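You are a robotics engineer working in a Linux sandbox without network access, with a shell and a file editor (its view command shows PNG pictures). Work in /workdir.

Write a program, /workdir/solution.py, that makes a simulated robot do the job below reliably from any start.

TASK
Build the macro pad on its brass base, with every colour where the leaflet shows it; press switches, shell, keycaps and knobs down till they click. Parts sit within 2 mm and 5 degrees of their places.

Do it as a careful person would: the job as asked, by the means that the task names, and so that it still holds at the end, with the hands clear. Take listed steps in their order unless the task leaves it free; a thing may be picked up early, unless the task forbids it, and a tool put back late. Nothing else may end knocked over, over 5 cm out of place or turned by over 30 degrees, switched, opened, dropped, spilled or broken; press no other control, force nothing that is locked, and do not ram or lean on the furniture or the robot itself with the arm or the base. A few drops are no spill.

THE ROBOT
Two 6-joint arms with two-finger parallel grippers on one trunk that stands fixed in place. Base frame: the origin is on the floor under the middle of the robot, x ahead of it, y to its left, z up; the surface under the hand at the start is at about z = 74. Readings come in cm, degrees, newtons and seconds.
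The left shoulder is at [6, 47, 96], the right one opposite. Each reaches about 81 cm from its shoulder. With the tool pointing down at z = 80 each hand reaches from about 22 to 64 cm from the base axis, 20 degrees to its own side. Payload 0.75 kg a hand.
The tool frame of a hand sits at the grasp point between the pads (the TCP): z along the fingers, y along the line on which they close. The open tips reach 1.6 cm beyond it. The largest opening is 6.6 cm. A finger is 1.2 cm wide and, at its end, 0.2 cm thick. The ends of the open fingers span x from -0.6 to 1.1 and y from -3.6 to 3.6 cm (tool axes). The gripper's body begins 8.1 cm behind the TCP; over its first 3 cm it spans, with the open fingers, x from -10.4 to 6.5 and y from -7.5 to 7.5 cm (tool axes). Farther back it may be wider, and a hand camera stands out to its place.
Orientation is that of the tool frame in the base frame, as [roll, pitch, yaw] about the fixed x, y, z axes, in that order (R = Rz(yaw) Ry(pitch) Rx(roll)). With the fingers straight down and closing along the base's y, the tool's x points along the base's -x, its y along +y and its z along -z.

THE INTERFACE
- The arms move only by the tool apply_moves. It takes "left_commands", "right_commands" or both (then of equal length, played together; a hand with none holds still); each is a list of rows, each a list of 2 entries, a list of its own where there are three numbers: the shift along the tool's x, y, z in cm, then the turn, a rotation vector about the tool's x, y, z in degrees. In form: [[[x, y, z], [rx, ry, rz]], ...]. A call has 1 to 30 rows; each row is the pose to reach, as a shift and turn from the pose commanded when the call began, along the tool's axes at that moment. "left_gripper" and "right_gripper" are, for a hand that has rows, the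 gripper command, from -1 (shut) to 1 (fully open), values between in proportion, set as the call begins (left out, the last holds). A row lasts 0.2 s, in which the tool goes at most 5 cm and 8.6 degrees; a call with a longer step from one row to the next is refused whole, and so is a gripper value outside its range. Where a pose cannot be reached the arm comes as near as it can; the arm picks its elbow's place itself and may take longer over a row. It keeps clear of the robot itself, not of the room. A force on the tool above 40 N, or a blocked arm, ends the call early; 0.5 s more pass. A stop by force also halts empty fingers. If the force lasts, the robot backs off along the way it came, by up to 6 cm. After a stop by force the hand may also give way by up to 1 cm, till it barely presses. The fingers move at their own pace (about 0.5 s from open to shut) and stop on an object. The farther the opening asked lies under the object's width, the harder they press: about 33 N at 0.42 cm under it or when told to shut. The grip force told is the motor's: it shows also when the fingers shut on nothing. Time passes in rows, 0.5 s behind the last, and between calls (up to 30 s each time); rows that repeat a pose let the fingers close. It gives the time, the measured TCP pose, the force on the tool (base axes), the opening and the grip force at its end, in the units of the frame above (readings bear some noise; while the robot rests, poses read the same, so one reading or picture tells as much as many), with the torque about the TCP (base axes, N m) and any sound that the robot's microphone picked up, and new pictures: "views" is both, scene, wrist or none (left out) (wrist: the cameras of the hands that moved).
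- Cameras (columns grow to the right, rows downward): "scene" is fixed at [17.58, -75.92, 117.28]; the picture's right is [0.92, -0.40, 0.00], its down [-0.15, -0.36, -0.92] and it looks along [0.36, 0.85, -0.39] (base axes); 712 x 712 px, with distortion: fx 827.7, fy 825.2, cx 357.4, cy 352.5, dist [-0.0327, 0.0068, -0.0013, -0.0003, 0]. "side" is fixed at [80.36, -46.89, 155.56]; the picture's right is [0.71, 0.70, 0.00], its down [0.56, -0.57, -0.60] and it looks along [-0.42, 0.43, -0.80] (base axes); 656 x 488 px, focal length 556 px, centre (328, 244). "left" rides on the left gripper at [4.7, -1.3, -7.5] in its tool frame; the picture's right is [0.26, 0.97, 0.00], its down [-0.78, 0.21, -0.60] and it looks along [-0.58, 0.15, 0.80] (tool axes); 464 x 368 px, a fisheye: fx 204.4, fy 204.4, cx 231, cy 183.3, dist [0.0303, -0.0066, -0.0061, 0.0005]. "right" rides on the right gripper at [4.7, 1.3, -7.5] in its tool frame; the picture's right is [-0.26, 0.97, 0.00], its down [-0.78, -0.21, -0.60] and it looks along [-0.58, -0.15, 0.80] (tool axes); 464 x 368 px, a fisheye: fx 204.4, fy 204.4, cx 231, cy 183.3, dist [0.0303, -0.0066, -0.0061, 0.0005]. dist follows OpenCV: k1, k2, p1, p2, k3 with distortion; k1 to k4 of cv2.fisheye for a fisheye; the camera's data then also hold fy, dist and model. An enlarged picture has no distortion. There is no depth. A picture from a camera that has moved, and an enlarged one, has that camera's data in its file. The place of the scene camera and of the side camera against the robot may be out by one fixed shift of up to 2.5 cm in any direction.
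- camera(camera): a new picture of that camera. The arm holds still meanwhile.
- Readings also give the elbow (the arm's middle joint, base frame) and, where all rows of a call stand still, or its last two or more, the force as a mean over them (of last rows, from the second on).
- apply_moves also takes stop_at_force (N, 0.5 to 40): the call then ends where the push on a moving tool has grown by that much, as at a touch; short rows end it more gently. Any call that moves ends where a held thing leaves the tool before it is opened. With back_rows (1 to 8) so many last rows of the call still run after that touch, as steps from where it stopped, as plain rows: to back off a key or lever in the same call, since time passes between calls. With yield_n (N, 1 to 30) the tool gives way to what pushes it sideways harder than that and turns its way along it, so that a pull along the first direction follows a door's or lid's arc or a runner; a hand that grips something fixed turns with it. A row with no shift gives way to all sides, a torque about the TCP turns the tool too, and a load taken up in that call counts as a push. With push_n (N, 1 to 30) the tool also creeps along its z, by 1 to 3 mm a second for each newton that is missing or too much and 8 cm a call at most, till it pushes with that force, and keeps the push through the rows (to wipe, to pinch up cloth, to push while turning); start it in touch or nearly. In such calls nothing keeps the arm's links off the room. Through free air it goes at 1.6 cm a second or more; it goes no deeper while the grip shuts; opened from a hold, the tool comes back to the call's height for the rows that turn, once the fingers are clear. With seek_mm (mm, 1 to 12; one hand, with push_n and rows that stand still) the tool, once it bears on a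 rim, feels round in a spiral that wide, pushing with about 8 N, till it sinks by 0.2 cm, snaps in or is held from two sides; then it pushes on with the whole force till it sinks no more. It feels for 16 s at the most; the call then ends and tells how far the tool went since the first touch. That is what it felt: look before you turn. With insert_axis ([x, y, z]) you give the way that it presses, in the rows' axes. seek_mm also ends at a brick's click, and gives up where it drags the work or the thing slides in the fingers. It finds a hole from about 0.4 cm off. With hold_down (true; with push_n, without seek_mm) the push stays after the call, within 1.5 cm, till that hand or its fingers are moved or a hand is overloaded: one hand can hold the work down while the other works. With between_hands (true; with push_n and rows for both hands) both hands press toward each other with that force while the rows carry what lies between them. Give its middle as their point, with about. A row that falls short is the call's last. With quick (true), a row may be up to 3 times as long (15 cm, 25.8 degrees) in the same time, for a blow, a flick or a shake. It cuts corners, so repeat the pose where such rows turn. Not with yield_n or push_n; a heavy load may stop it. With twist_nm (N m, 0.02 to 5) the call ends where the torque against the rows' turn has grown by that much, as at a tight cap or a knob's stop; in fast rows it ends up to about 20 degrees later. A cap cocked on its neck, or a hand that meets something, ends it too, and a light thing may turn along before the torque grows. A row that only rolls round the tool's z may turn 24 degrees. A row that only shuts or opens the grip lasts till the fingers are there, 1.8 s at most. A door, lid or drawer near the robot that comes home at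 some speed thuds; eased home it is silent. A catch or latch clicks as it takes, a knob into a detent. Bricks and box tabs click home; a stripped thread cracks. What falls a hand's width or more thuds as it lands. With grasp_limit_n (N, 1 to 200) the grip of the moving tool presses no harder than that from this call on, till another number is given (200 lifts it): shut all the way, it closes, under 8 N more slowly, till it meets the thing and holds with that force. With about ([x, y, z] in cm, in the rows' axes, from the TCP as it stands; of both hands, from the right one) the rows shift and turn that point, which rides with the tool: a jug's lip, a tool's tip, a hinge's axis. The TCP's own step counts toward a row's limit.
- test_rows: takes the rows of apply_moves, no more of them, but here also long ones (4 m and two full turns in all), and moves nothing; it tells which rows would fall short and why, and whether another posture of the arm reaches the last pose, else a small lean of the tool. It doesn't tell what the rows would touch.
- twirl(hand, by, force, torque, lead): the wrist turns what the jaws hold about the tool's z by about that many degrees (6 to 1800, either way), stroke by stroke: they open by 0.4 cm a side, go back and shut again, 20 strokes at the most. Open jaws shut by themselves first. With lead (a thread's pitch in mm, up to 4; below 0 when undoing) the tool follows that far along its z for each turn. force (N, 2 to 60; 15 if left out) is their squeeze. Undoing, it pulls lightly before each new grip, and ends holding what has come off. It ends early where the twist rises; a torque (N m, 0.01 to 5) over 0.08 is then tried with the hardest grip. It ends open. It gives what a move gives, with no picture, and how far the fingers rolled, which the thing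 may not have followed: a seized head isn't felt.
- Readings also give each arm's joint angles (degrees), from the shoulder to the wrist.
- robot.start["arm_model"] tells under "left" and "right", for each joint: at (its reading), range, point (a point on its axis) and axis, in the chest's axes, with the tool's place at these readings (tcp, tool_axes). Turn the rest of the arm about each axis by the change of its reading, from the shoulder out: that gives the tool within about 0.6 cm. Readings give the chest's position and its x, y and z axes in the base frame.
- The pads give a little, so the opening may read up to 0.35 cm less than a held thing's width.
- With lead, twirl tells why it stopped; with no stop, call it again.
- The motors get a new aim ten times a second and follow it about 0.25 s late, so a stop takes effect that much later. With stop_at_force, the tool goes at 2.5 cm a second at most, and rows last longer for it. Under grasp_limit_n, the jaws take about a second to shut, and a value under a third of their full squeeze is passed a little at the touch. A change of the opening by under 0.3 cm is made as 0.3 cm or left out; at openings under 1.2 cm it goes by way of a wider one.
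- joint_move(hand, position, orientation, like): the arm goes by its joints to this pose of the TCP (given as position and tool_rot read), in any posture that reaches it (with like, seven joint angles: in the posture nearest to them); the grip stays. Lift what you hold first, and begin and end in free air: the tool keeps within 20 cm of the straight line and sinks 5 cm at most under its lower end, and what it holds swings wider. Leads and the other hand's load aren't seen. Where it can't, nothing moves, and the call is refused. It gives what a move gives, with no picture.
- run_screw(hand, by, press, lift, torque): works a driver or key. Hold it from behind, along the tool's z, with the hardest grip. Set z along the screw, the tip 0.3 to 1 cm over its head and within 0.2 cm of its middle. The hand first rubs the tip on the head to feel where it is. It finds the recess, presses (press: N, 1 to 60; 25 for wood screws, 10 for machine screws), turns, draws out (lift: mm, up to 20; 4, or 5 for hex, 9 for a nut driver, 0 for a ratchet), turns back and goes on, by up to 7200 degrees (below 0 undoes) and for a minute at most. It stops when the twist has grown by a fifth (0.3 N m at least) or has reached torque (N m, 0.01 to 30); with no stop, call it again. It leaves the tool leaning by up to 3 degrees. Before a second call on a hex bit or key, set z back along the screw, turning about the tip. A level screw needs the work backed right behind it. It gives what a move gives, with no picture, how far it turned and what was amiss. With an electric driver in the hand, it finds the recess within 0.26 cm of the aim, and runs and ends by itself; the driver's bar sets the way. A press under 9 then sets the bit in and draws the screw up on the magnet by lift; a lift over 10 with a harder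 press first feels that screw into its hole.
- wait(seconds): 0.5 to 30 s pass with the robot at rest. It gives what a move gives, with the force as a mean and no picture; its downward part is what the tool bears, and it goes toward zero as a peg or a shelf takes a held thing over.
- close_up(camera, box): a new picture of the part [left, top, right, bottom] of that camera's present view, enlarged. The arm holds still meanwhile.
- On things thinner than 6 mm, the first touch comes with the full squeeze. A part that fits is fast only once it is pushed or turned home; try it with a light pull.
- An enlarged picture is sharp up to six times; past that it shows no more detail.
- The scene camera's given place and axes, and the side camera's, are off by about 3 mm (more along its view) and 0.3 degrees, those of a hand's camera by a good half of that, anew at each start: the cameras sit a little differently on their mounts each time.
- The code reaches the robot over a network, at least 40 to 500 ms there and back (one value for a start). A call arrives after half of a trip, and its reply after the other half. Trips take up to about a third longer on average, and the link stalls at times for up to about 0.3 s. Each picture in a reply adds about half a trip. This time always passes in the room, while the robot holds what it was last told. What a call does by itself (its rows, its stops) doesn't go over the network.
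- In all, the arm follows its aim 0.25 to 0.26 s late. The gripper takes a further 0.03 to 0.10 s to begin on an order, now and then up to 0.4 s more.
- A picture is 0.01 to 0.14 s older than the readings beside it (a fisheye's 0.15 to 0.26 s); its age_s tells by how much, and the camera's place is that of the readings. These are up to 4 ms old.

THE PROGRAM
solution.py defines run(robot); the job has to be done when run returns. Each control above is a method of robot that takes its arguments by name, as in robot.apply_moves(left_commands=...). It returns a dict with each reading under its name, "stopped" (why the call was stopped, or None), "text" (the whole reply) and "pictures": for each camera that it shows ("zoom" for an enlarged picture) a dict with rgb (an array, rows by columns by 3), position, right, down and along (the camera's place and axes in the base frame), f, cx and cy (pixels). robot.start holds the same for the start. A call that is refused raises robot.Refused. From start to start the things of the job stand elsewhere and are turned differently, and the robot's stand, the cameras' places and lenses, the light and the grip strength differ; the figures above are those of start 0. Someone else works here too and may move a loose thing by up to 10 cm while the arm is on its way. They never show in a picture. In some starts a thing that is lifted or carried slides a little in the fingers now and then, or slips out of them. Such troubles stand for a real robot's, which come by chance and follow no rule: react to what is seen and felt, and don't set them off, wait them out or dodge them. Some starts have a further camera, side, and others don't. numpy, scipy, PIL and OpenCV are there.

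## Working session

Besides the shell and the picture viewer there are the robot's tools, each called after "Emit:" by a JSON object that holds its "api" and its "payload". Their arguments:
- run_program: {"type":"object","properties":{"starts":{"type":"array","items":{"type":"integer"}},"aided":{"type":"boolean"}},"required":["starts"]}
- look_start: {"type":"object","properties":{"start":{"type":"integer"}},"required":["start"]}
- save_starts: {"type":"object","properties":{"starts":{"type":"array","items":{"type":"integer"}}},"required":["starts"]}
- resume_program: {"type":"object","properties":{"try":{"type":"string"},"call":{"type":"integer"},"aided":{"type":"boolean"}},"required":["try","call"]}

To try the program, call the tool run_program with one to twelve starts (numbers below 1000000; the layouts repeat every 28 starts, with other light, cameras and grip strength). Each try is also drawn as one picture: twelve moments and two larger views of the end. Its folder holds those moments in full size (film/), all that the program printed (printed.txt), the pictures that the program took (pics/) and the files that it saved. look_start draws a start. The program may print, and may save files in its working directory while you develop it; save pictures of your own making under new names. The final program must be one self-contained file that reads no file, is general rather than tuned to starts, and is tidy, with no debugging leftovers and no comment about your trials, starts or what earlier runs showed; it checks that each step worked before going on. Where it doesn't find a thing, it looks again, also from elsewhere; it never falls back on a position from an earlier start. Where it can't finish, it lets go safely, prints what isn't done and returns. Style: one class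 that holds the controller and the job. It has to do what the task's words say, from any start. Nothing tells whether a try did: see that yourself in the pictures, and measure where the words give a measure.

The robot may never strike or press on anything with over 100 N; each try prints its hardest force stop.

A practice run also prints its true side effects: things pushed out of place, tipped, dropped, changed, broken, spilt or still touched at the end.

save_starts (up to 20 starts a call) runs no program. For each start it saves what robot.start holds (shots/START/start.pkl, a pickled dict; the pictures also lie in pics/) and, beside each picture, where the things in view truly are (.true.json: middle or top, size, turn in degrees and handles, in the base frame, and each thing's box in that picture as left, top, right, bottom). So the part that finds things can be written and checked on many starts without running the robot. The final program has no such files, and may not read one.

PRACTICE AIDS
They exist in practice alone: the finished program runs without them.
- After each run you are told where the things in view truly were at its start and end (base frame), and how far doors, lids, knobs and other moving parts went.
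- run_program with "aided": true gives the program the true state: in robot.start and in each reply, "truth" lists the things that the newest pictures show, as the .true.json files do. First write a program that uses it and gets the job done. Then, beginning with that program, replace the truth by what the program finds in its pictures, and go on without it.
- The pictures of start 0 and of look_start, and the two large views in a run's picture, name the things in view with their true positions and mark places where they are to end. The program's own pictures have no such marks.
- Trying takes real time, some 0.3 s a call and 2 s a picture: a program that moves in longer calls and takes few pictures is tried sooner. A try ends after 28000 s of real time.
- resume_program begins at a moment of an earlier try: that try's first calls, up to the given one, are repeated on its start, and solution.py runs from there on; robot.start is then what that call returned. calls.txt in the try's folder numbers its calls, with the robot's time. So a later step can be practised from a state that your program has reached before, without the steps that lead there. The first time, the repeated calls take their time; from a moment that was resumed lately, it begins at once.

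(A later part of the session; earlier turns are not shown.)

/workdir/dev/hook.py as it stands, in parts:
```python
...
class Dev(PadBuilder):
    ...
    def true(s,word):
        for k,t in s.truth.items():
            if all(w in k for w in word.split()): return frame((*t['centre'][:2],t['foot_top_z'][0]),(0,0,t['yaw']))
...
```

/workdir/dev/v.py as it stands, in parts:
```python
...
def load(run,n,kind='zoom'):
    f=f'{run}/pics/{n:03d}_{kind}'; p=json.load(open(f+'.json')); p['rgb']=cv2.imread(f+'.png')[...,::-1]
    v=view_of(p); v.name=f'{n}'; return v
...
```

```bash
cd /workdir && cat src/40_builder.py
```

```text
# ---------------------------------------------------------------- the job

TABLE = 74.0
TIP = np.array([0.385, 0.0, 1.52])          # middle of the fingertips in the tool frame
OPEN = 6.6
REACH = 56.0                                # farthest that a hand works from its shoulder, pointing down
TRAVEL = TABLE + 11.0

# A joint comes to rest this far (degrees) behind its command: the middle and half the width of its friction band.
LAG = np.array([-0.06, -1.15, -0.3, 0.0, 0.0, 0.0])
BAND = np.array([0.11, 1.25, 0.3, 0.15, 0.27, 0.2])
STIFFNESS = np.array([4.3, 4.3, 4.3, 2.1, 2.1, 2.1])        # N m per degree


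class Trouble(Exception):
    """A step didn't go as it should."""


class PadBuilder:
    def __init__(self, robot):
        self.robot = robot
        self.left, self.right = self.hands = [self.new_hand(name) for name in ("left", "right")]
        self.things = things_of_the_job()
        self.pad = self.things["base"]
        for k, item in enumerate(self.hands + list(self.things.values())):
            item.block = slice(6 * k, 6 * k + 6)
        self.doubt = np.kron(np.eye(2 + len(self.things)), doubt_of(0.4, 2.5))
        self.read(robot.start)

    # ------------------------------------------------------------ readings and frames

    def new_hand(self, name):
        start = self.robot.start
        tool, eye = tool_of(start, name), view_of(start["pictures"][name])
        return SimpleNamespace(name=name, side=1 if name == "left" else -1, chain=chain_of(start, name),
                               command=tool, lag=LAG.copy(), way=np.zeros(6), eye=eye, lens=inv(tool) @ eye.T,
                               mount=inv(tool) @ eye.T, error=np.zeros(6), looked=tool, held=None, grip=None)

    def read(self, reply):
        for hand in self.hands:
            hand.tool = tool_of(reply, hand.name)
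            joints = np.array(reply[hand.name + "_joint angles"])[JOINTS]
            exact = backward(hand.chain, hand.tool, joints)
            hand.joints = joints if exact is None else exact
            hand.opening = reply[hand.name + "_gripper_width"]
            hand.force = np.array(reply[hand.name + "_ft_force"])

    def call(self, control, **arguments):
        reply = getattr(self.robot, control)(**arguments)
        if "left_position" in reply:
            self.read(reply)
        return reply

    @staticmethod
    def bearing(hand, p):
        out = p - hand.chain.points[1]
        return frame(turn=(0, 0, np.degrees(np.arctan2(out[1], out[0]))))

    def corrected(self, hand, T, sign=1):
        """Where the tool truly is when it reads T; with sign -1, what it reads when it truly is at T."""
        out = frame(turn=apply(self.bearing(hand, T[:3, 3]), sign * hand.error[3:])) @ T
        out[:3, 3] = T[:3, 3] + sign * hand.error[:3]
        return out

    def where(self, hand):
        return self.corrected(hand, hand.tool)

    def posture(self, hand, goal):
        """Joint angles that put the tool truly at a pose, or None if it is out of reach."""
        goal = self.corrected(hand, goal, -1)
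        waist = yaw_of(self.bearing(hand, goal[:3, 3]))
        spin = wrap(waist + 180 - yaw_of(goal))
        joints = backward(hand.chain, goal, np.array([-hand.side * waist, 30, 80, 0, 70, -hand.side * spin]))
        if joints is None or (joints < hand.chain.limits[:, 0] + 2).any() or (joints > hand.chain.limits[:, 1] - 2).any():
            return None
        return joints

    # ------------------------------------------------------------ moving

    def send(self, hand, aims, opening=None, **options):
        """Leads the commanded pose through a list of joint angles."""
        path, last = [], hand.command
        for aim in aims:
            T = forward(hand.chain, np.clip(aim, *(hand.chain.limits + (0.3, -0.3)).T))[0]
            n = steps_for(last, T, 4.8, 8.3)
            path += [between(last, T, i / n) for i in range(1, n)] + [T]
            last = T
        if opening is not None:
            options[hand.name + "_gripper"] = float(np.clip(2 * opening / OPEN - 1, -1, 1))
        while path:
            rows = [inv(hand.command) @ T for T in path[:30]]
            options[hand.name + "_commands"] = [[T[:3, 3].tolist(), turn_of(T).tolist()] for T in rows]
            reply = self.call("apply_moves", **options)
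            hand.command, path = path[len(rows) - 1], path[30:]
            if reply["stopped"]:
                hand.command = hand.tool
                raise Trouble(reply["stopped"])
        return reply

    def aim(self, hand):
        aim = backward(hand.chain, hand.command, hand.joints)
        return hand.joints + hand.lag if aim is None else aim

    def follow(self, hand, path, learn=0.3, **options):
        """Runs through joint angles, commanding each joint ahead by its friction."""
        aims, last = [], hand.joints
        for joints in path:
            step = joints - last
            hand.way = np.clip(hand.way + step / 0.05, -1, 1)
            aims.append(joints + hand.lag + hand.way * BAND)
            last = joints
        reply = self.send(hand, aims, **options)
        hand.lag += learn * np.clip(path[-1] - hand.joints, -0.6, 0.6)
        return reply

    def line(self, hand, goal, step=2.0, **options):
        """Moves the tool straight to a pose, `step` cm at a time."""
        start, goal = hand.tool, self.corrected(hand, goal, -1)
        n, path = steps_for(start, goal, step, 3 * step), [hand.joints]
        for i in range(n):
            path.append(backward(hand.chain, between(start, goal, (i + 1) / n), path[-1]))
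            if path[-1] is None:
                raise Trouble("a place is out of reach")
        return self.follow(hand, path[1:], **options)

    def swing(self, hand, goal, pace=1.0, **options):
        """Moves the tool to a pose by its joints, starting and ending gently."""
        joints = self.posture(hand, goal)
        if joints is None:
            raise Trouble("a place is out of reach")
        n = int(np.ceil(np.max(np.abs(joints - hand.joints) / (2.5, 2.5, 4, 5, 5, 5)) / pace)) + 1
        shares = (1 - np.cos(np.pi * np.arange(1, n + 1) / n)) / 2
        return self.follow(hand, [hand.joints + s * (joints - hand.joints) for s in shares], learn=0.15, **options)

    def lift(self, hand, z=TRAVEL, **options):
        here = self.where(hand)
        if here[2, 3] < z - 1:
            self.line(hand, shifted(here, (0, 0, z - here[2, 3])), **options)

    def travel(self, hand, goal, **options):
        """Goes to a pose over the top of everything."""
        self.lift(hand)
        self.swing(hand, shifted(goal, (0, 0, max(TRAVEL - goal[2, 3], 0))), **options)
        if goal[2, 3] < TRAVEL:
            self.line(hand, goal, 1.5)

    def jump(self, hand, goal):
        """Goes to a pose in free air by the robot's own joint move, which also sets the commanded pose anew."""
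        joints = np.insert(self.posture(hand, goal), 2, 0)
        hand.command = self.corrected(hand, goal, -1)
        angles = Rotation.from_matrix(hand.command[:3, :3]).as_euler("xyz", degrees=True)
        self.call("joint_move", hand=hand.name, position=hand.command[:3, 3].tolist(), orientation=angles.tolist(),
                  like=joints.tolist())

    def fingers(self, hand, opening, **options):
        return self.send(hand, [self.aim(hand)] * 3, opening=opening, **options)

    def settle(self, hand, goal, within=0.08, tries=5):
        """Nudges the tool till it rests at a pose."""
        for _ in range(tries):
            miss = gap(self.where(hand), goal)
            if np.hypot(*miss[:2]) < within and abs(miss[2]) < 1.5 * within and np.abs(miss[3:]).max() < 0.6:
                break
            self.line(hand, goal, 0.3)

    # ------------------------------------------------------------ looking

    def picture(self, hand, box=None):
        """A view from a hand's camera, whole or enlarged, set at the camera's true place."""
        if box is None:
            view = view_of(self.call("camera", camera=hand.name)["pictures"][hand.name])
        else:
            view = view_of(self.call("close_up", camera=hand.name, box=[float(b) for b in box])["pictures"]["zoom"])
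        view.tool = self.corrected(hand, view.T @ inv(hand.lens))
        view.T = view.tool @ hand.mount
        return view

    def in_the_way(self, hand, tool):
        """The hand's own fingers and what they hold."""
        return [(finger_shape(max(hand.opening - 0.1, 0)), tool)] + ([(hand.held.form, tool @ hand.grip)] if hand.held else [])

    def close_ups(self, hand, form, pose, others, margin=0.8, most=3):
        """Enlarged views that together show what the camera can see of a shape."""
        eye = hand.eye
        eye.T = self.where(hand) @ hand.mount
        pixels = seen_edges(eye, form, pose, others, 1.0).pixels
        if len(pixels) < 8:
            return []
        spare = margin * eye.f[0] / np.linalg.norm(pose[:3, 3] - eye.T[:3, 3])
        along = pixels[:, np.argmax(np.ptp(pixels, axis=0))]
        count = int(min(most, np.ceil(np.ptp(along) / 130)))
        share = np.minimum((along - along.min()) / np.ptp(along) * count, count - 1).astype(int)
        size, views = np.array(eye.rgb.shape[1::-1]), []
        for k in np.unique(share):
            low, high = pixels[share == k].min(0), pixels[share == k].max(0)
            half = np.clip((high - low).max() / 2 + spare, 39, 110)
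            middle = np.clip((low + high) / 2, half, size - half)
            views.append(self.picture(hand, np.r_[middle - half, middle + half]))
        return views

    def suppose(self, thing, pose, doubt):
        """Forgets what was known of a thing's place, for a new guess."""
        thing.pose = pose
        self.doubt[thing.block] = self.doubt[:, thing.block] = 0
        self.doubt[thing.block, thing.block] = doubt

    def loosen(self, item, doubt):
        self.doubt[item.block, item.block] += doubt

    def measure(self, hand, thing, most=3):
        """Fits a thing to new pictures, and learns both its place and the hand's error from that."""
        way = gap(hand.looked, hand.tool)
        self.loosen(hand, doubt_of(0.016, 0.05) * (np.linalg.norm(way[:3]) + np.linalg.norm(way[3:]) / 10))
        hand.looked, tool = hand.tool, self.where(hand)
        effect = np.zeros((6, len(self.doubt)))
        effect[:, thing.block] = np.eye(6)
        effect[:, hand.block] = -lever(inv(thing.pose) @ frame(tool[:3, 3]))
        effect[:, hand.block][:, 3:] = effect[:, hand.block][:, 3:] @ self.bearing(hand, tool[:3, 3])[:3, :3]
        doubt = effect @ self.doubt @ effect.T + doubt_of(0.02, 0.15)
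        others = self.in_the_way(hand, tool)
        views = self.close_ups(hand, thing.form, thing.pose, others, 0.3 + 2.5 * np.sqrt(doubt[:2, :2].max()), most)
        found = self.best_fit(views, thing.form, thing.pose, doubt, others, thing.good)
        found.ok = found.score > thing.good
        if found.ok:
            gain = self.doubt @ effect.T @ np.linalg.inv(doubt)
            change = gain @ change_of(inv(thing.pose) @ found.pose)
            self.doubt -= gain @ (doubt - found.doubt) @ gain.T
            for each in self.hands:
                each.error += change[each.block]
            for each in self.things.values():
                if each.pose is not None:
                    each.pose = each.pose @ frame(*change[each.block].reshape(2, 3))
        return found

    def best_fit(self, views, form, pose, doubt, others, good):
        found = []
        while len(found) < 2 or (len(found) < 8 and max(f.score for f in found) < good + 0.1):
            found.append(fit(views, form, pose, doubt, others, len(found)))
        return max(found, key=lambda f: f.score)

    def measure_held(self, hand, doubt):
        """Finds how the held part sits in the fingers."""
        tool = self.where(hand)
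        others = self.in_the_way(hand, tool)[:1]
        views = self.close_ups(hand, hand.held.form, tool @ hand.grip, others, 0.4, 2)
        for view in views:
            view.T = tool @ hand.mount
        found = self.best_fit(views, hand.held.form, tool @ hand.grip, doubt, others, hand.held.good)
        found.ok = found.score > hand.held.good
        if found.ok:
            hand.grip = inv(tool) @ found.pose
        return found

    def find_fingers(self, hand):
        """Learns how the camera sits on the hand from the outline of the fingers."""
        view = self.picture(hand, (140, 90, 324, 274))
        found = fit([view], finger_shape(hand.opening), view.tool, doubt_of(0.2, 0.2))
        if found.score > 0.35:
            hand.mount = inv(found.pose) @ view.T
        return found
```

```bash
cd /workdir && cat dev/hook.py tmp/e6.py build.sh last.sh vv.sh dev/v.py
```

```text
import pickle, time
np.set_printoptions(precision=2,suppress=True,linewidth=220)
def draw(v,items,others=(),k=1):
    im=cv2.resize(v.rgb[...,::-1],None,fx=k,fy=k,interpolation=cv2.INTER_CUBIC)
    for i,(form,pose) in enumerate(items):
        s=seen_edges(v,form,pose,list(others)+[it for j,it in enumerate(items) if j!=i],4.0)
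        for p in s.pixels: cv2.circle(im,tuple(np.round(((p+.5)*k-.5)*16).astype(int)),14,[(0,0,255),(255,0,255),(255,255,0)][i%3],-1,cv2.LINE_AA,4)
    return im
def p6(T): return np.r_[T[:3,3],turn_of(T@frame(turn=(0,0,-yaw_of(T))))[:2],yaw_of(T)]
class Dev(PadBuilder):
    def __init__(s,robot):
        s.n=0; s.truth={}; s.shots=0; s.t=0
        super().__init__(robot); s.note(robot.start)
    def note(s,r):
        for t in r.get('truth') or []: s.truth[t['name']]=t
        s.t=r.get('t',s.t)
    def call(s,control,**k):
        r=super().call(control,**k); s.n+=1; s.note(r)
        for line in r['text'].split('\n'):
            if any(w in line for w in ('sound','heard','click','thud')): print('   SOUND',s.n,line[:200])
        return r
    def true(s,word):
        for k,t in s.truth.items():
            if all(w in k for w in word.split()): return frame((*t['centre'][:2],t['foot_top_z'][0]),(0,0,t['yaw']))
    def tr(s,word):
        for k,t in s.truth.items():
            if all(w in k for w in word.split()): return (t['centre'],t['foot_top_z'],t['yaw'],t['tilt'])
    def show(s,tag,views,items,others=()):
        for v in views:
            s.shots+=1; cv2.imwrite(f'v{s.shots:03d}_{tag}.jpg',draw(v,items,others),[cv2.IMWRITE_JPEG_QUALITY,92])
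    def picture(s,hand,box=None):
        v=super().picture(hand,box); s.pics=getattr(s,'pics',0)+1; v.index=s.pics; return v
    def best_fit(s,views,form,pose,doubt,others,good):
        t=time.process_time(); f=super().best_fit(views,form,pose,doubt,others,good); s.shots+=1
        if views:
            ims=[cv2.resize(draw(v,[(form,f.pose)],others),(464,464)) for v in views]; cv2.imwrite(f'v{s.shots:03d}_m.jpg',np.hstack(ims),[cv2.IMWRITE_JPEG_QUALITY,90])
            pickle.dump(dict(views=[{k:x for k,x in vars(v).items() if k not in('rgb','slopes','half')} for v in views],form=form,pose=pose,doubt=doubt,others=others,found=f,name=s.what),open(f'f{s.shots:03d}.pkl','wb'))
        print(f'  [{s.n}] v{s.shots} {s.what}',p6(f.pose),'d',gap(pose,f.pose),f'{f.score:.2f} n{f.count} {time.process_time()-t:.1f}s'); return f
    def measure(s,hand,thing,*a,**k):
        s.what=thing.name; return super().measure(hand,thing,*a,**k)
    def measure_held(s,hand,*a,**k):
        s.what='held '+hand.held.name; return super().measure_held(hand,*a,**k)
    def rel(s,word):
        for c in ('left','right','scene'): s.call('camera',camera=c)
        a,b=s.true('base'),s.true(word); print('TRUE',word,p6(inv(a)@b)[[0,1,2,5]],'tilt',s.tr(word)[3],'base',p6(a)[[0,1,5]])
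def tipped(p,yaw): return upright(p,yaw)@frame(-TIP)
def grasp(t,turn): return frame((0,0,t.tips),(0,0,turn))@DOWN@frame(-TIP)
FLAT=doubt_of((.5,.5,.02),(.05,.05,2))
def pick(b,h,t,turn):
    top=t.form.edges[:,2].max()
    G=t.pose@grasp(t,turn); b.travel(h,shifted(G,(0,0,top-t.tips+2.5)),opening=min(t.width+1.6,6.6)); b.measure(h,t)
    G=t.pose@grasp(t,turn); U=shifted(G,(0,0,1.2)); b.line(h,U,.7); b.settle(h,U,.12); b.measure(h,t)
    G=t.pose@grasp(t,turn); b.line(h,shifted(G,(0,0,.3)),.3); b.line(h,G,.3); b.settle(h,G,.08,3); print('at',gap(G,b.where(h)),h.force)
    b.follow(h,[h.joints],learn=0); b.fingers(h,0); print('grip',h.opening,h.force,gap(G,b.where(h)))
    h.held,h.grip=t,inv(b.where(h))@t.pose; b.line(h,shifted(b.where(h),(0,0,3)),.7); b.measure_held(h,doubt_of(.12,1.5))
def put(b,h,t,off,err=(0,0,0)):
    goal=lambda: b.pad.pose@frame(err)@t.seat@inv(h.grip)
    b.travel(h,shifted(goal(),(0,0,t.entry+1.5))@frame((off,0,0))); b.measure_held(h,doubt_of(.08,1)); b.measure(h,b.pad)
    U=shifted(goal(),(0,0,t.entry+.5)); b.line(h,U,.6); b.settle(h,U,.1); b.measure(h,b.pad)
    z=t.entry+.3
    while z>-.35:
        G=shifted(goal(),(0,0,z)); b.line(h,G,.3,learn=.3 if z>t.entry else 0); e=change_of(inv(b.pad.pose@t.seat)@b.where(h)@h.grip); print(f'z {z:.2f}',e,h.force,h.opening); z-=.2
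def release(b,h,t):
    b.follow(h,[h.joints],learn=0); b.fingers(h,t.width+1); h.held=None; b.line(h,shifted(b.where(h),(0,0,3)),.7); b.rel(t.name)
def setup(b):
    L,R=b.hands
    b.jump(L,upright((32,30,90),90)); b.jump(R,upright((30,-25,90),-90))
    for h in b.hands:
        b.fingers(h,3.); f=b.find_fingers(h); b.fingers(h,6.6)
    for n,t in b.things.items(): b.suppose(t,b.true(n),FLAT)
def run(robot):
    b=Dev(robot); L,R=b.hands; setup(b); base=b.pad
    for p,yaw in ((0,3,10),90),((-4,0,9),180),((0,0,6),90):
        b.travel(L,upright(base.pose[:3,3]+p,yaw)); b.measure(L,base); print(L.error,p6(base.pose))
    G=base.pose@grasp(base,180); b.line(L,shifted(G,(0,0,1)),1); b.line(L,G,.4); b.fingers(L,0)
    W=frame((29,-3,74.1),(0,0,-90))@grasp(base,180); b.line(L,W,1.,learn=0); b.follow(L,[L.joints],learn=0)
    P=b.where(L)@inv(grasp(base,180)); b.suppose(base,frame((*P[:2,3],74),(0,0,yaw_of(P))),FLAT); b.fingers(L,6.6); b.lift(L,80); b.measure(L,base); print(L.error)
    t=b.things['board']; pick(b,L,t,180); put(b,L,t,3.5); release(b,L,t)
    b.travel(L,upright((40,25,88),90))
#!/bin/bash
# build.sh [extra files] -> solution.py
cd /workdir; cat src/[0-3]*.py "$@" > solution.py; python3 -m py_compile solution.py
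#!/bin/bash
# last.sh [tail n] : prints of the newest run
d=$(ls -d /workdir/runs/* | tail -1); tail -n ${1:-60} $d/printed.txt | cut -c1-230
#!/usr/bin/env python3
# vv.sh cols width n1 n2 ... : montage of overlay pictures of the newest run (or $RUN)
import sys,os,glob,cv2
sys.path.insert(0,'/workdir'); from mont import mont
d=os.environ.get('RUN') or sorted(glob.glob('/workdir/runs/*'))[-1]; ims=[];lab=[]
for n in sys.argv[3:]:
    for f in glob.glob(f'{d}/v{int(n):03d}_*'):
        im=cv2.imread(f); w=im.shape[0]
        for k in range(max(1,im.shape[1]//w)): ims.append(im[:,k*w:(k+1)*w]); lab.append(n)
cv2.imwrite('/workdir/tmp/a.png',mont(ims,int(sys.argv[1]),int(sys.argv[2]),lab))
import glob,json,os,sys,pickle,time
sys.path.insert(0,'/workdir')
for _f in sorted(glob.glob('/workdir/src/[0-3]*.py')): exec(compile(open(_f).read(),_f,'exec'))
from mont import mont
np.set_printoptions(precision=2,suppress=True,linewidth=200)
def load(run,n,kind='zoom'):
    f=f'{run}/pics/{n:03d}_{kind}'; p=json.load(open(f+'.json')); p['rgb']=cv2.imread(f+'.png')[...,::-1]
    v=view_of(p); v.name=f'{n}'; return v
def draw(v,items,others=(),k=2,crop=None):
    im=cv2.resize(v.rgb[...,::-1],None,fx=k,fy=k,interpolation=cv2.INTER_CUBIC); allp=[]
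    for i,(form,pose) in enumerate(items):
        s=seen_edges(v,form,pose,list(others)+[it for j,it in enumerate(items) if j!=i],3.0)
        for p in s.pixels: cv2.circle(im,tuple(np.round(((p+.5)*k-.5)*16).astype(int)),12,[(0,0,255),(255,0,255),(255,255,0)][i%3],-1,cv2.LINE_AA,4)
        allp.append(s.pixels)
    allp=np.vstack(allp)
    if crop is not None and len(allp):
        c=(allp.min(0)+allp.max(0))/2*k; w=int(((allp.max(0)-allp.min(0)).max()/2+crop)*k)
        im=cv2.getRectSubPix(im,(2*w,2*w),tuple(np.round(c)+.5))
    return im
def ortho(v,pose,z,hx,hy,k=50,c=(0,0)):
    xs=np.arange(-hx,hx,1/k)+c[0]; ys=np.arange(hy,-hy,-1/k)+c[1]
    X=np.stack(list(np.meshgrid(xs,ys))+[np.full((len(ys),len(xs)),z)],-1)
    return sample(v.rgb[...,::-1].copy(),project(v,apply(inv(v.T)@pose,X)))
def bundle(make,th,sd,groups,iters=8,reach=5,show=True,blur0=2.5):
    """make(th dict, tag)->form ; groups: list of dict(views=[(view,tag,others)], pose, doubt)"""
    th=dict(th); keys=list(sd); th0=np.array([th[k] for k in keys]); n=len(keys)
    for g in groups: g.setdefault('guess',g['pose'])
    for it in range(iters):
        cache={}
        def forms(tag):
            if tag not in cache:
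                f0=make(th,tag); D=[]
                for k in keys:
                    for eps in (2e-5,-2e-5):
                        f1=make({**th,k:th[k]+eps},tag)
                        if f1.edges.shape==f0.edges.shape: break
                    D.append((f1.edges[:,:3]-f0.edges[:,:3])/eps if f1.edges.shape==f0.edges.shape else 0*f0.edges[:,:3])
                cache[tag]=(f0,np.stack(D,-1))
            return cache[tag]
        N=n+6*len(groups); H=np.zeros((N,N)); b=np.zeros(N); sc=[]
        w=1/np.array([sd[k] for k in keys])**2; H[:n,:n]=np.diag(w); b[:n]=w*(th0-[th[k] for k in keys])
        blur=max(.8,blur0*.75**it)
        for gi,g in enumerate(groups):
            sl=slice(n+6*gi,n+6*gi+6); B=np.linalg.inv(g['doubt']); back=inv(g['pose'])@g['guess']
            H[sl,sl]+=B; b[sl]+=B@np.r_[back[:3,3],turn_of(back)]; ss=[]
            for v,tag,others in g['views']:
                f0,D=forms(tag); s=seen_edges(v,f0,g['pose'],others,3.)
                if not len(s.rows): continue
                pl,st=edge_peaks(v,s,int(reach+2*blur),4); like=st*np.exp(-.5*(pl/blur)**2); sh=like/(like.sum(1,keepdims=True)+.15)
                aim=(sh*pl).sum(1)/(sh.sum(1)+1e-9); pull=sh.sum(1)*s.weight
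                A=np.zeros((len(aim),N)); A[:,sl]=s.move; A[:,:n]=np.einsum('ni,nik->nk',s.move[:,:3],D[s.rows])
                H+=(A.T*pull)@A; b+=A.T@(pull*aim); ss.append(like.max(1))
            sc.append(np.concatenate(ss).mean() if ss else 0)
        d=np.linalg.solve(H,b)
        for i,k in enumerate(keys): th[k]+=d[i]
        for gi,g in enumerate(groups): g['pose']=g['pose']@frame(d[n+6*gi:n+6*gi+3],d[n+6*gi+3:n+6*gi+6])
    S=np.sqrt(np.diag(np.linalg.inv(H)))
    if show: print({k:(round(float(th[k]),3),round(float(S[i]),3)) for i,k in enumerate(keys)}); print('scores',np.array(sc))
    return th
def logof(run):
    L=pickle.load(open(run+'/log.pkl','rb')); files={}
    for f in sorted(glob.glob(run+'/pics/*.json')):
        if 'true' in f: continue
        kind=f.split('_')[-1][:-5]; files.setdefault(kind,[]).append(int(os.path.basename(f).split('_')[0]))
    return L,files
def zooms(run):
    L,files=logof(run); out={}; ids=iter(files['zoom']); r=L[0][2]
    for name,k,rr,cmd in L:
        if 'left_position' in rr: r=rr
        if name=='close_up': out[next(ids)]=(k['camera'],r)
    return out
```

View /workdir/start0/pics/000_side.png

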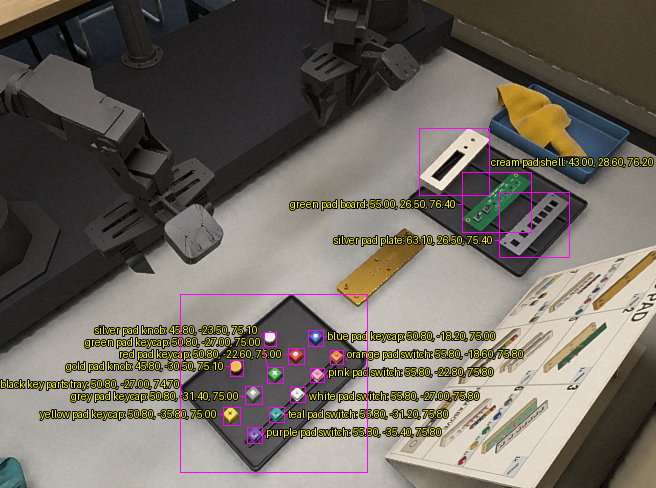

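```bash
cd /workdir && cat runs/019_start9/printed.txt | cut -c1-200 | head -80; ls runs/019_start9; python3 -c "
import json
t=json.load(open('shots/9/pics/000_side.true.json')) if __import__('os').path.exists('shots/9/pics/000_side.true.json') else json.load(open('shots/9/pics/000_scene.true.json'))
print(json.dumps(t)[:3000])"
```

```text
  [12] v1 base [ 48.8   15.29  74.36  -1.35   2.33 -87.09] d [-0.2   0.29  0.36 -1.29  2.37  2.88] 0.70 n1060 0.3s
[-0.04 -0.2  -0.29  2.38 -1.24 -1.79] [ 49.06  15.3   74.    -0.     0.   -88.92]
  [17] v2 base [ 48.91  15.21  74.16   0.07  -0.15 -88.8 ] d [-0.15 -0.09  0.16  0.07 -0.15  0.12] 0.76 n884 0.1s
[ 0.05 -0.06 -0.43  2.23 -1.13 -2.06] [ 48.98  15.33  74.    -0.     0.01 -89.11]
  [22] v3 base [ 49.11  15.38  73.98   0.3   -0.03 -89.13] d [ 0.13  0.04 -0.02  0.3  -0.04 -0.02] 0.71 n1186 0.2s
[-0.05 -0.07 -0.42  2.03 -1.23 -1.8 ] [ 48.99  15.34  74.    -0.     0.01 -88.86]
  [31] v4 base [ 29.81  -2.32  74.08   0.11   0.1  -89.84] d [ 0.    0.02  0.08  0.11  0.1  -0.37] 0.66 n1182 0.5s
[-0.05 -0.08 -0.49  2.06 -1.34 -1.76]
  [36] v5 board [ 54.92  41.59  74.92   0.07  -0.   -88.65] d [-0.08  0.09 -0.28  0.07 -0.    1.35] 0.79 n767 0.4s
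  [39] v6 board [ 54.96  41.57  75.2    0.28   0.13 -88.63] d [0.02 0.01 0.   0.28 0.12 0.19] 0.76 n749 0.2s
at [-0.04 -0.06 -0.06 -0.02 -0.04 -0.04] [-2.7  0.4  1.2]
grip 4.09 [-0.8  0.4  0.7] [-0.02 -0.11 -0.1   0.08 -0.04 -0.24]
  [46] v7 held board [ 54.82  41.52  78.26   0.19   0.23 -88.79] d [-0.02 -0.03  0.03  0.29  0.03 -0.05] 0.71 n703 0.2s
  [51] v8 held board [ 29.82   1.22  77.64   0.1   -0.17 -89.97] d [ 0.   -0.   -0.01 -0.01 -0.03 -0.01] 0.78 n707 0.2s
  [53] v9 base [ 29.88  -2.4   74.17  -0.45  -0.11 -89.72] d [ 0.05 -0.04  0.16 -0.45 -0.11  0.21] 0.63 n360 0.2s
  [57] v10 base [ 29.78  -2.39  74.05  -0.1   -0.06 -90.1 ] d [-0.06 -0.03  0.04 -0.09 -0.06 -0.17] 0.60 n253 0.5s
z 1.10 [ 0.14  0.07  1.15  0.03 -0.22 -0.17] [ 1.5 -3.8 -2.5] 4.09
z 0.90 [ 0.12 -0.06  0.92 -0.07 -0.34  0.22] [ 0.7 -1.8 -1.1] 4.09
z 0.70 [-0.07 -0.01  0.65  0.13  0.27 -0.05] [-1.7  3.8  1.1] 4.09
z 0.50 [-0.07 -0.02  0.58  0.03  0.38 -0.15] [-1.3  2.4  2.4] 4.09
z 0.30 [ 0.01 -0.01  0.22  0.13  0.07 -0.16] [ 1.  -1.1  1. ] 4.09
z 0.10 [ 0.01 -0.    0.09  0.23 -0.03 -0.06] [ 0.8 -2.   1.8] 4.09
z -0.10 [ 0.09  0.01  0.09 -0.07 -0.23 -0.07] [-4.3  8.1  4.8] 4.09
z -0.30 [ 0.08  0.02  0.08  0.13 -0.13 -0.07] [-1.1  2.8 11.4] 4.09
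TRUE board [0.1 0.  1.5 0. ] tilt 0 base [ 29.7  -2.9 -91. ]
calls.txt
f001.pkl
f002.pkl
f003.pkl
f004.pkl
f005.pkl
f006.pkl
f007.pkl
f008.pkl
f009.pkl
f010.pkl
film
film.png
pics
printed.txt
solution.py
v001_m.jpg
v002_m.jpg
v003_m.jpg
v004_m.jpg
v005_m.jpg
v006_m.jpg
v007_m.jpg
v008_m.jpg
v009_m.jpg
v010_m.jpg
{"time_s": 0.0, "things": [{"name": "green pad board", "centre": [55.0, 41.5, 76.4], "size": [17.2, 4.2, 2.4], "yaw": -90.0, "tilt": 0, "foot_top_z": [75.2, 77.5], "box": [187, 221, 267, 260]}, {"name": "silver pad plate", "centre": [63.1, 41.5, 75.4], "size": [17.2, 4.2, 0.5], "yaw": -90.0, "tilt": 0, "foot_top_z": [75.2, 75.7], "box": [224, 207, 304, 244]}, {"name": "cream pad shell", "centre": [45.2, 41.8, 76.1], "size": [18.2, 5.2, 1.6], "yaw": -101.0, "tilt": 2, "foot_top_z": [75.2, 77.0], "box": [139, 226, 214, 283]}, {"name": "teal pad switch", "centre": [56.5, -15.7, 75.8], "size": [1.6, 1.6, 1.8], "yaw": -90.0, "tilt": 0, "foot_top_z": [74.9, 76.7], "box": [527, 371, 546, 388]}, {"name": "orange pad switch", "centre": [56.5, -3.1, 75.8], "size": [1.6, 1.6, 1.8], "yaw": -90.0, "tilt": 0, "foot_top_z": [74.9, 76.7], "box": [439, 330, 456, 344]}, {"name": "purple pad switch", "centre": [56.5, -19.9, 75.8], "size": [1.6, 1.6, 1.8], "yaw": -90.0, "tilt": 0, "foot_top_z": [74.9, 76.7], "box": [561, 387, 580, 404]}, {"name": "pink pad switch", "centre": [56.5, -7.3, 75.8], "size": [1.6, 1.6, 1.8], "yaw": -90.0, "tilt": 0, "foot_top_z": [74.9, 76.7], "box": [466, 342, 484, 358]}, {"name": "white pad switch", "centre": [56.5, -11.5, 75.8], "size": [1.6, 1.6, 1.8], "yaw": -90.0, "tilt": 0, "foot_top_z": [74.9, 76.7], "box": [496, 356, 514, 372]}, {"name": "red pad keycap", "centre": [51.5, -7.1, 75.0], "size": [1.8, 1.8, 1.2], "yaw": -90.0, "tilt": 0, "foot_top_z":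 [74.4, 75.5], "box": [439, 363, 460, 382]}, {"name": "yellow pad keycap", "centre": [51.5, -20.3, 75.0], "size": [1.8, 1.8, 1.2], "yaw": -90.0, "tilt": 0, "foot_top_z": [74.4, 75.5], "box": [538, 414, 562, 436]}, {"name": "green pad keycap", "centre": [51.5, -11.5, 75.0], "size": [1.8, 1.8, 1.2], "yaw": -90.0, "tilt": 0, "foot_top_z": [74.4, 75.5], "box": [470, 379, 491, 399]}, {"name": "blue pad keycap", "centre": [51.5, -2.7, 75.0], "size": [1.8, 1.8, 1.2], "yaw": -90.0, "tilt": 0, "foot_top_z": [74.4, 75.5], "box": [410, 349, 430, 366]}, {"name": "grey pad keycap", "centre": [51.5, -15.9, 75.0], "size": [1.8, 1.8, 1.2], "yaw": -90.0, "tilt": 0, "foot_top_z": [74.4, 75.5], "box": [503, 396, 525, 417]}, {"name": "gold pad knob", "centre": [46.5, -15.0, 75.1], "size": [1.9, 1.9, 1.5], "yaw": -90.0, "tilt": 0, "foot_top_z": [74.4, 75.9], "box": [473, 411, 492, 433]}, {"name": "silver pad knob", "centre": [46.5, -8.0, 75.1], "size": [1.9, 1.9, 1.5], "yaw": -90.0, "tilt": 0, "foot_top_z": [74.4, 75.9], "box": [422, 383, 439, 403]}, {"name": "black key parts tray", "centre": [51.5, -11.5, 74.7], "size": [23.5, 17.5, 1.4], "yaw": -90.0, "tilt": 0, "foot_top_z": [74.0, 75.4], "box": [358, 320, 611, 485]}]}
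```

```bash
cd /workdir && cat > tmp/lay.py <<'E'
import json,glob,numpy as np
for s in range(28):
    T={}
    for f in glob.glob(f'shots/{s}/pics/*.true.json'):
        for t in json.load(open(f))['things']: T[t['name']]=t
    out=f'{s:2d}'
    for w in ('base','board','plate','shell','tray'):
        t=[v for k,v in T.items() if w in k]
        if not t: out+=f' | {w} ?'; continue
        t=t[0]; c=t['centre']; sh=(6,-47) if w=='tray' else (6,47)
        out+=f" | {w[:2]} {c[0]:.0f},{c[1]:.0f} y{t['yaw']:.0f}"+(f" t{t['tilt']} z{t['foot_top_z'][0]}" if w in('board','shell') else '')+f" r{np.hypot(c[0]-sh[0],c[1]-sh[1]):.0f}"
    print(out)
E
python3 tmp/lay.py; cat runs/019_start9/calls.txt | tail -3
```

```text
 0 | base ? | bo 55,26 y-90 t0 z75.2 r53 | pl 63,26 y-90 r61 | sh 43,29 y95 t3 z75.2 r41 | tr 51,-27 y-90 r49
 1 | ba 49,0 y-90 r64 | bo 57,17 y-91 t2 z75.1 r59 | pl 63,26 y-90 r61 | sh 43,26 y10 t6 z74.4 r43 | tray ?
 2 | ba 49,10 y-90 r57 | bo 56,26 y-86 t2 z75.1 r54 | pl 63,36 y-90 r58 | sh 42,37 y-66 t2 z75.2 r38 | tray ?
 3 | base ? | bo 55,26 y-90 t0 z75.2 r53 | pl 63,26 y-90 r61 | sh 47,26 y-90 t0 z75.2 r46 | tr 51,-28 y-94 r49
 4 | base ? | bo 55,26 y-90 t0 z75.2 r53 | pl 63,26 y-90 r61 | sh 47,26 y-90 t0 z75.2 r46 | tr 51,-28 y-89 r49
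 5 | ba 54,5 y-90 r64 | bo 60,32 y-90 t0 z75.2 r56 | pl 68,32 y-90 r64 | sh 52,32 y-90 t0 z75.2 r48 | tray ?
 6 | ba 54,5 y-90 r64 | bo 60,34 y-78 t0 z75.2 r56 | pl 68,32 y-90 r64 | sh 52,32 y-90 t0 z75.2 r48 | tray ?
 7 | ba 49,10 y-90 r57 | bo 56,42 y-86 t6 z74.4 r50 | pl 63,36 y-90 r58 | sh 46,31 y97 t2 z75.0 r44 | tray ?
 8 | base ? | bo 55,26 y-90 t0 z75.2 r53 | pl 63,26 y-90 r61 | sh 44,20 y-117 t2 z75.0 r47 | tr 51,-27 y-92 r50
 9 | base ? | bo 55,42 y-90 t0 z75.2 r49 | pl 63,42 y-90 r57 | sh 45,42 y-101 t2 z75.2 r40 | tr 52,-12 y-90 r58
10 | ba 49,-5 y-90 r67 | bo 55,22 y-90 t0 z75.2 r55 | pl 63,22 y-90 r63 | sh 46,21 y-112 t1 z75.2 r47 | tray ?
11 | ba 49,15 y-90 r54 | bo 55,39 y-82 t1 z75.2 r50 | pl 63,42 y-91 r57 | sh 47,42 y-91 t0 z75.2 r41 | tray ?
12 | ba 49,15 y-90 r54 | bo 55,42 y-90 t0 z75.2 r49 | pl 63,42 y-90 r57 | sh 47,39 y91 t0 z75.2 r42 | tray ?
13 | ba 49,-5 y-90 r67 | bo 55,22 y-90 t0 z75.2 r55 | pl 63,22 y-90 r63 | sh 47,22 y-90 t0 z75.2 r48 | tray ?
14 | base ? | bo 60,26 y-90 t0 z75.2 r58 | pl 68,26 y-90 r65 | sh 52,26 y-90 t0 z75.2 r50 | tr 55,-28 y-92 r53
15 | ba 49,10 y-90 r57 | bo 55,36 y-90 t0 z75.2 r50 | pl 63,36 y-90 r58 | sh 47,36 y-90 t0 z75.2 r42 | tray ?
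16 | ba 54,5 y-90 r64 | bo 60,32 y-90 t0 z75.2 r56 | pl 68,32 y-90 r64 | sh 52,32 y-90 t0 z75.2 r48 | tray ?
17 | ba 54,5 y-90 r64 | bo 60,32 y-90 t0 z75.2 r56 | pl 68,32 y-90 r64 | sh 52,32 y-90 t0 z75.2 r48 | tray ?
18 | ba 49,5 y-90 r60 | bo 55,32 y-90 t0 z75.2 r51 | pl 63,32 y-90 r59 | sh 42,28 y-51 t0 z75.4 r41 | tray ?
19 | base ? | bo 60,28 y-90 t0 z75.2 r57 | pl 68,28 y-90 r64 | sh 48,27 y-105 t2 z75.2 r46 | tr 56,-26 y-90 r55
20 | base ? | bo 55,32 y-90 t0 z75.2 r51 | pl 63,32 y-90 r59 | sh 46,27 y-69 t0 z75.4 r44 | tr 52,-22 y-90 r52
21 | ba 49,0 y-90 r64 | bo 55,26 y-90 t0 z75.2 r53 | pl 63,26 y-90 r61 | sh 47,26 y-90 t0 z75.2 r46 | tray ?
22 | ba 54,5 y-90 r64 | bo 60,33 y-91 t0 z75.2 r55 | pl 68,33 y-91 r63 | sh 52,33 y-91 t0 z75.2 r48 | tray ?
23 | ba 49,10 y-90 r57 | bo 55,36 y-90 t0 z75.2 r50 | pl 63,36 y-90 r58 | sh 46,31 y92 t2 z74.9 r43 | tray ?
24 | ba 49,10 y-90 r57 | bo 50,46 y-179 t0 z75.4 r44 | pl 63,36 y-90 r58 | sh 44,33 y-92 t0 z75.4 r41 | tray ?
25 | ba 49,0 y-90 r64 | bo 56,28 y-101 t0 z75.2 r54 | pl 63,26 y-90 r61 | sh 48,22 y88 t5 z74.4 r49 | tray ?
26 | base ? | bo 57,26 y87 t2 z74.9 r55 | pl 63,22 y-90 r63 | sh 47,22 y-90 t0 z75.2 r48 | tr 51,-33 y-92 r47
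27 | ba 54,5 y-90 r64 | bo 60,32 y-90 t0 z75.2 r56 | pl 68,32 y-90 r64 | sh 48,31 y122 t2 z75.2 r45 | tray ?
71 91.2 s camera
72 92.5 s apply_moves
73 96.0 s apply_moves
```

```bash
cd /workdir && python3 - <<'E'
import pickle,numpy as np
s=pickle.load(open('shots/9/start.pkl','rb'))
print(s.keys()); print(s['arm_model']['left']['range']); print(s['arm_model']['right']['range']); print(s['text'][:1500])
E
ls runs/019_start9/pics | tail -12; ls runs/019_start9/film
```

```text
dict_keys(['stopped', 'text', 't', 'left_position', 'left_tool_rot', 'left_ft_force', 'left_wrist_torque', 'left_gripper_width', 'left_grip_force', 'left_joint angles', 'left_elbow', 'right_position', 'right_tool_rot', 'right_ft_force', 'right_wrist_torque', 'right_gripper_width', 'right_grip_force', 'right_joint angles', 'right_elbow', 'chest position', 'chest axes', 'pictures', 'arm_model'])
[[-175.0, 175.0], [-104.0, 70.0], [0.0, 0.0], [2.0, 178.0], [-175.0, 175.0], [-105.0, 126.0], [-175.0, 175.0]]
[[-175.0, 175.0], [-104.0, 70.0], [0.0, 0.0], [2.0, 178.0], [-175.0, 175.0], [-105.0, 126.0], [-175.0, 175.0]]
t: 0.0
left_position: [32.91, 13.04, 98.9]
left_tool_rot: [179.5, -0.4, 179.9]
left_ft_force: [-0.1, 0.0, 0.0]
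left_wrist_torque: [-0.01, -0.01, -0.03]
left_gripper_width: 6.6
left_grip_force: 0.0
left_joint angles: [51.6, 15.8, 0.0, 82.6, 0.0, 82.3, 51.5]
left_elbow: [14.6, 36.08, 123.2]
right_position: [43.45, -23.37, 98.5]
right_tool_rot: [-179.7, -0.6, -179.9]
right_ft_force: [-0.3, -0.2, -1.0]
right_wrist_torque: [0.02, 0.01, 0.01]
right_gripper_width: 6.6
right_grip_force: 0.0
right_joint angles: [32.2, 17.8, 0.0, 80.4, 0.0, 82.5, 32.1]
right_elbow: [18.49, -39.1, 122.7]
chest position: [-0.01, 0.01, 95.99]
chest axes: [[1.0, 0.0, 0.0], [0.0, 1.0, 0.0], [0.0, 0.0, 1.0]]
065_zoom.json
065_zoom.png
069_zoom.json
069_zoom.png
070_zoom.json
070_zoom.png
084_left.json
084_left.png
085_right.json
085_right.png
086_scene.json
086_scene.png
00_0s.png
01_11s.png
02_16s.png
03_30s.png
04_36s.png
05_48s.png
06_54s.png
07_65s.png
08_72s.png
09_83s.png
10_89s.png
11_96s.png
```

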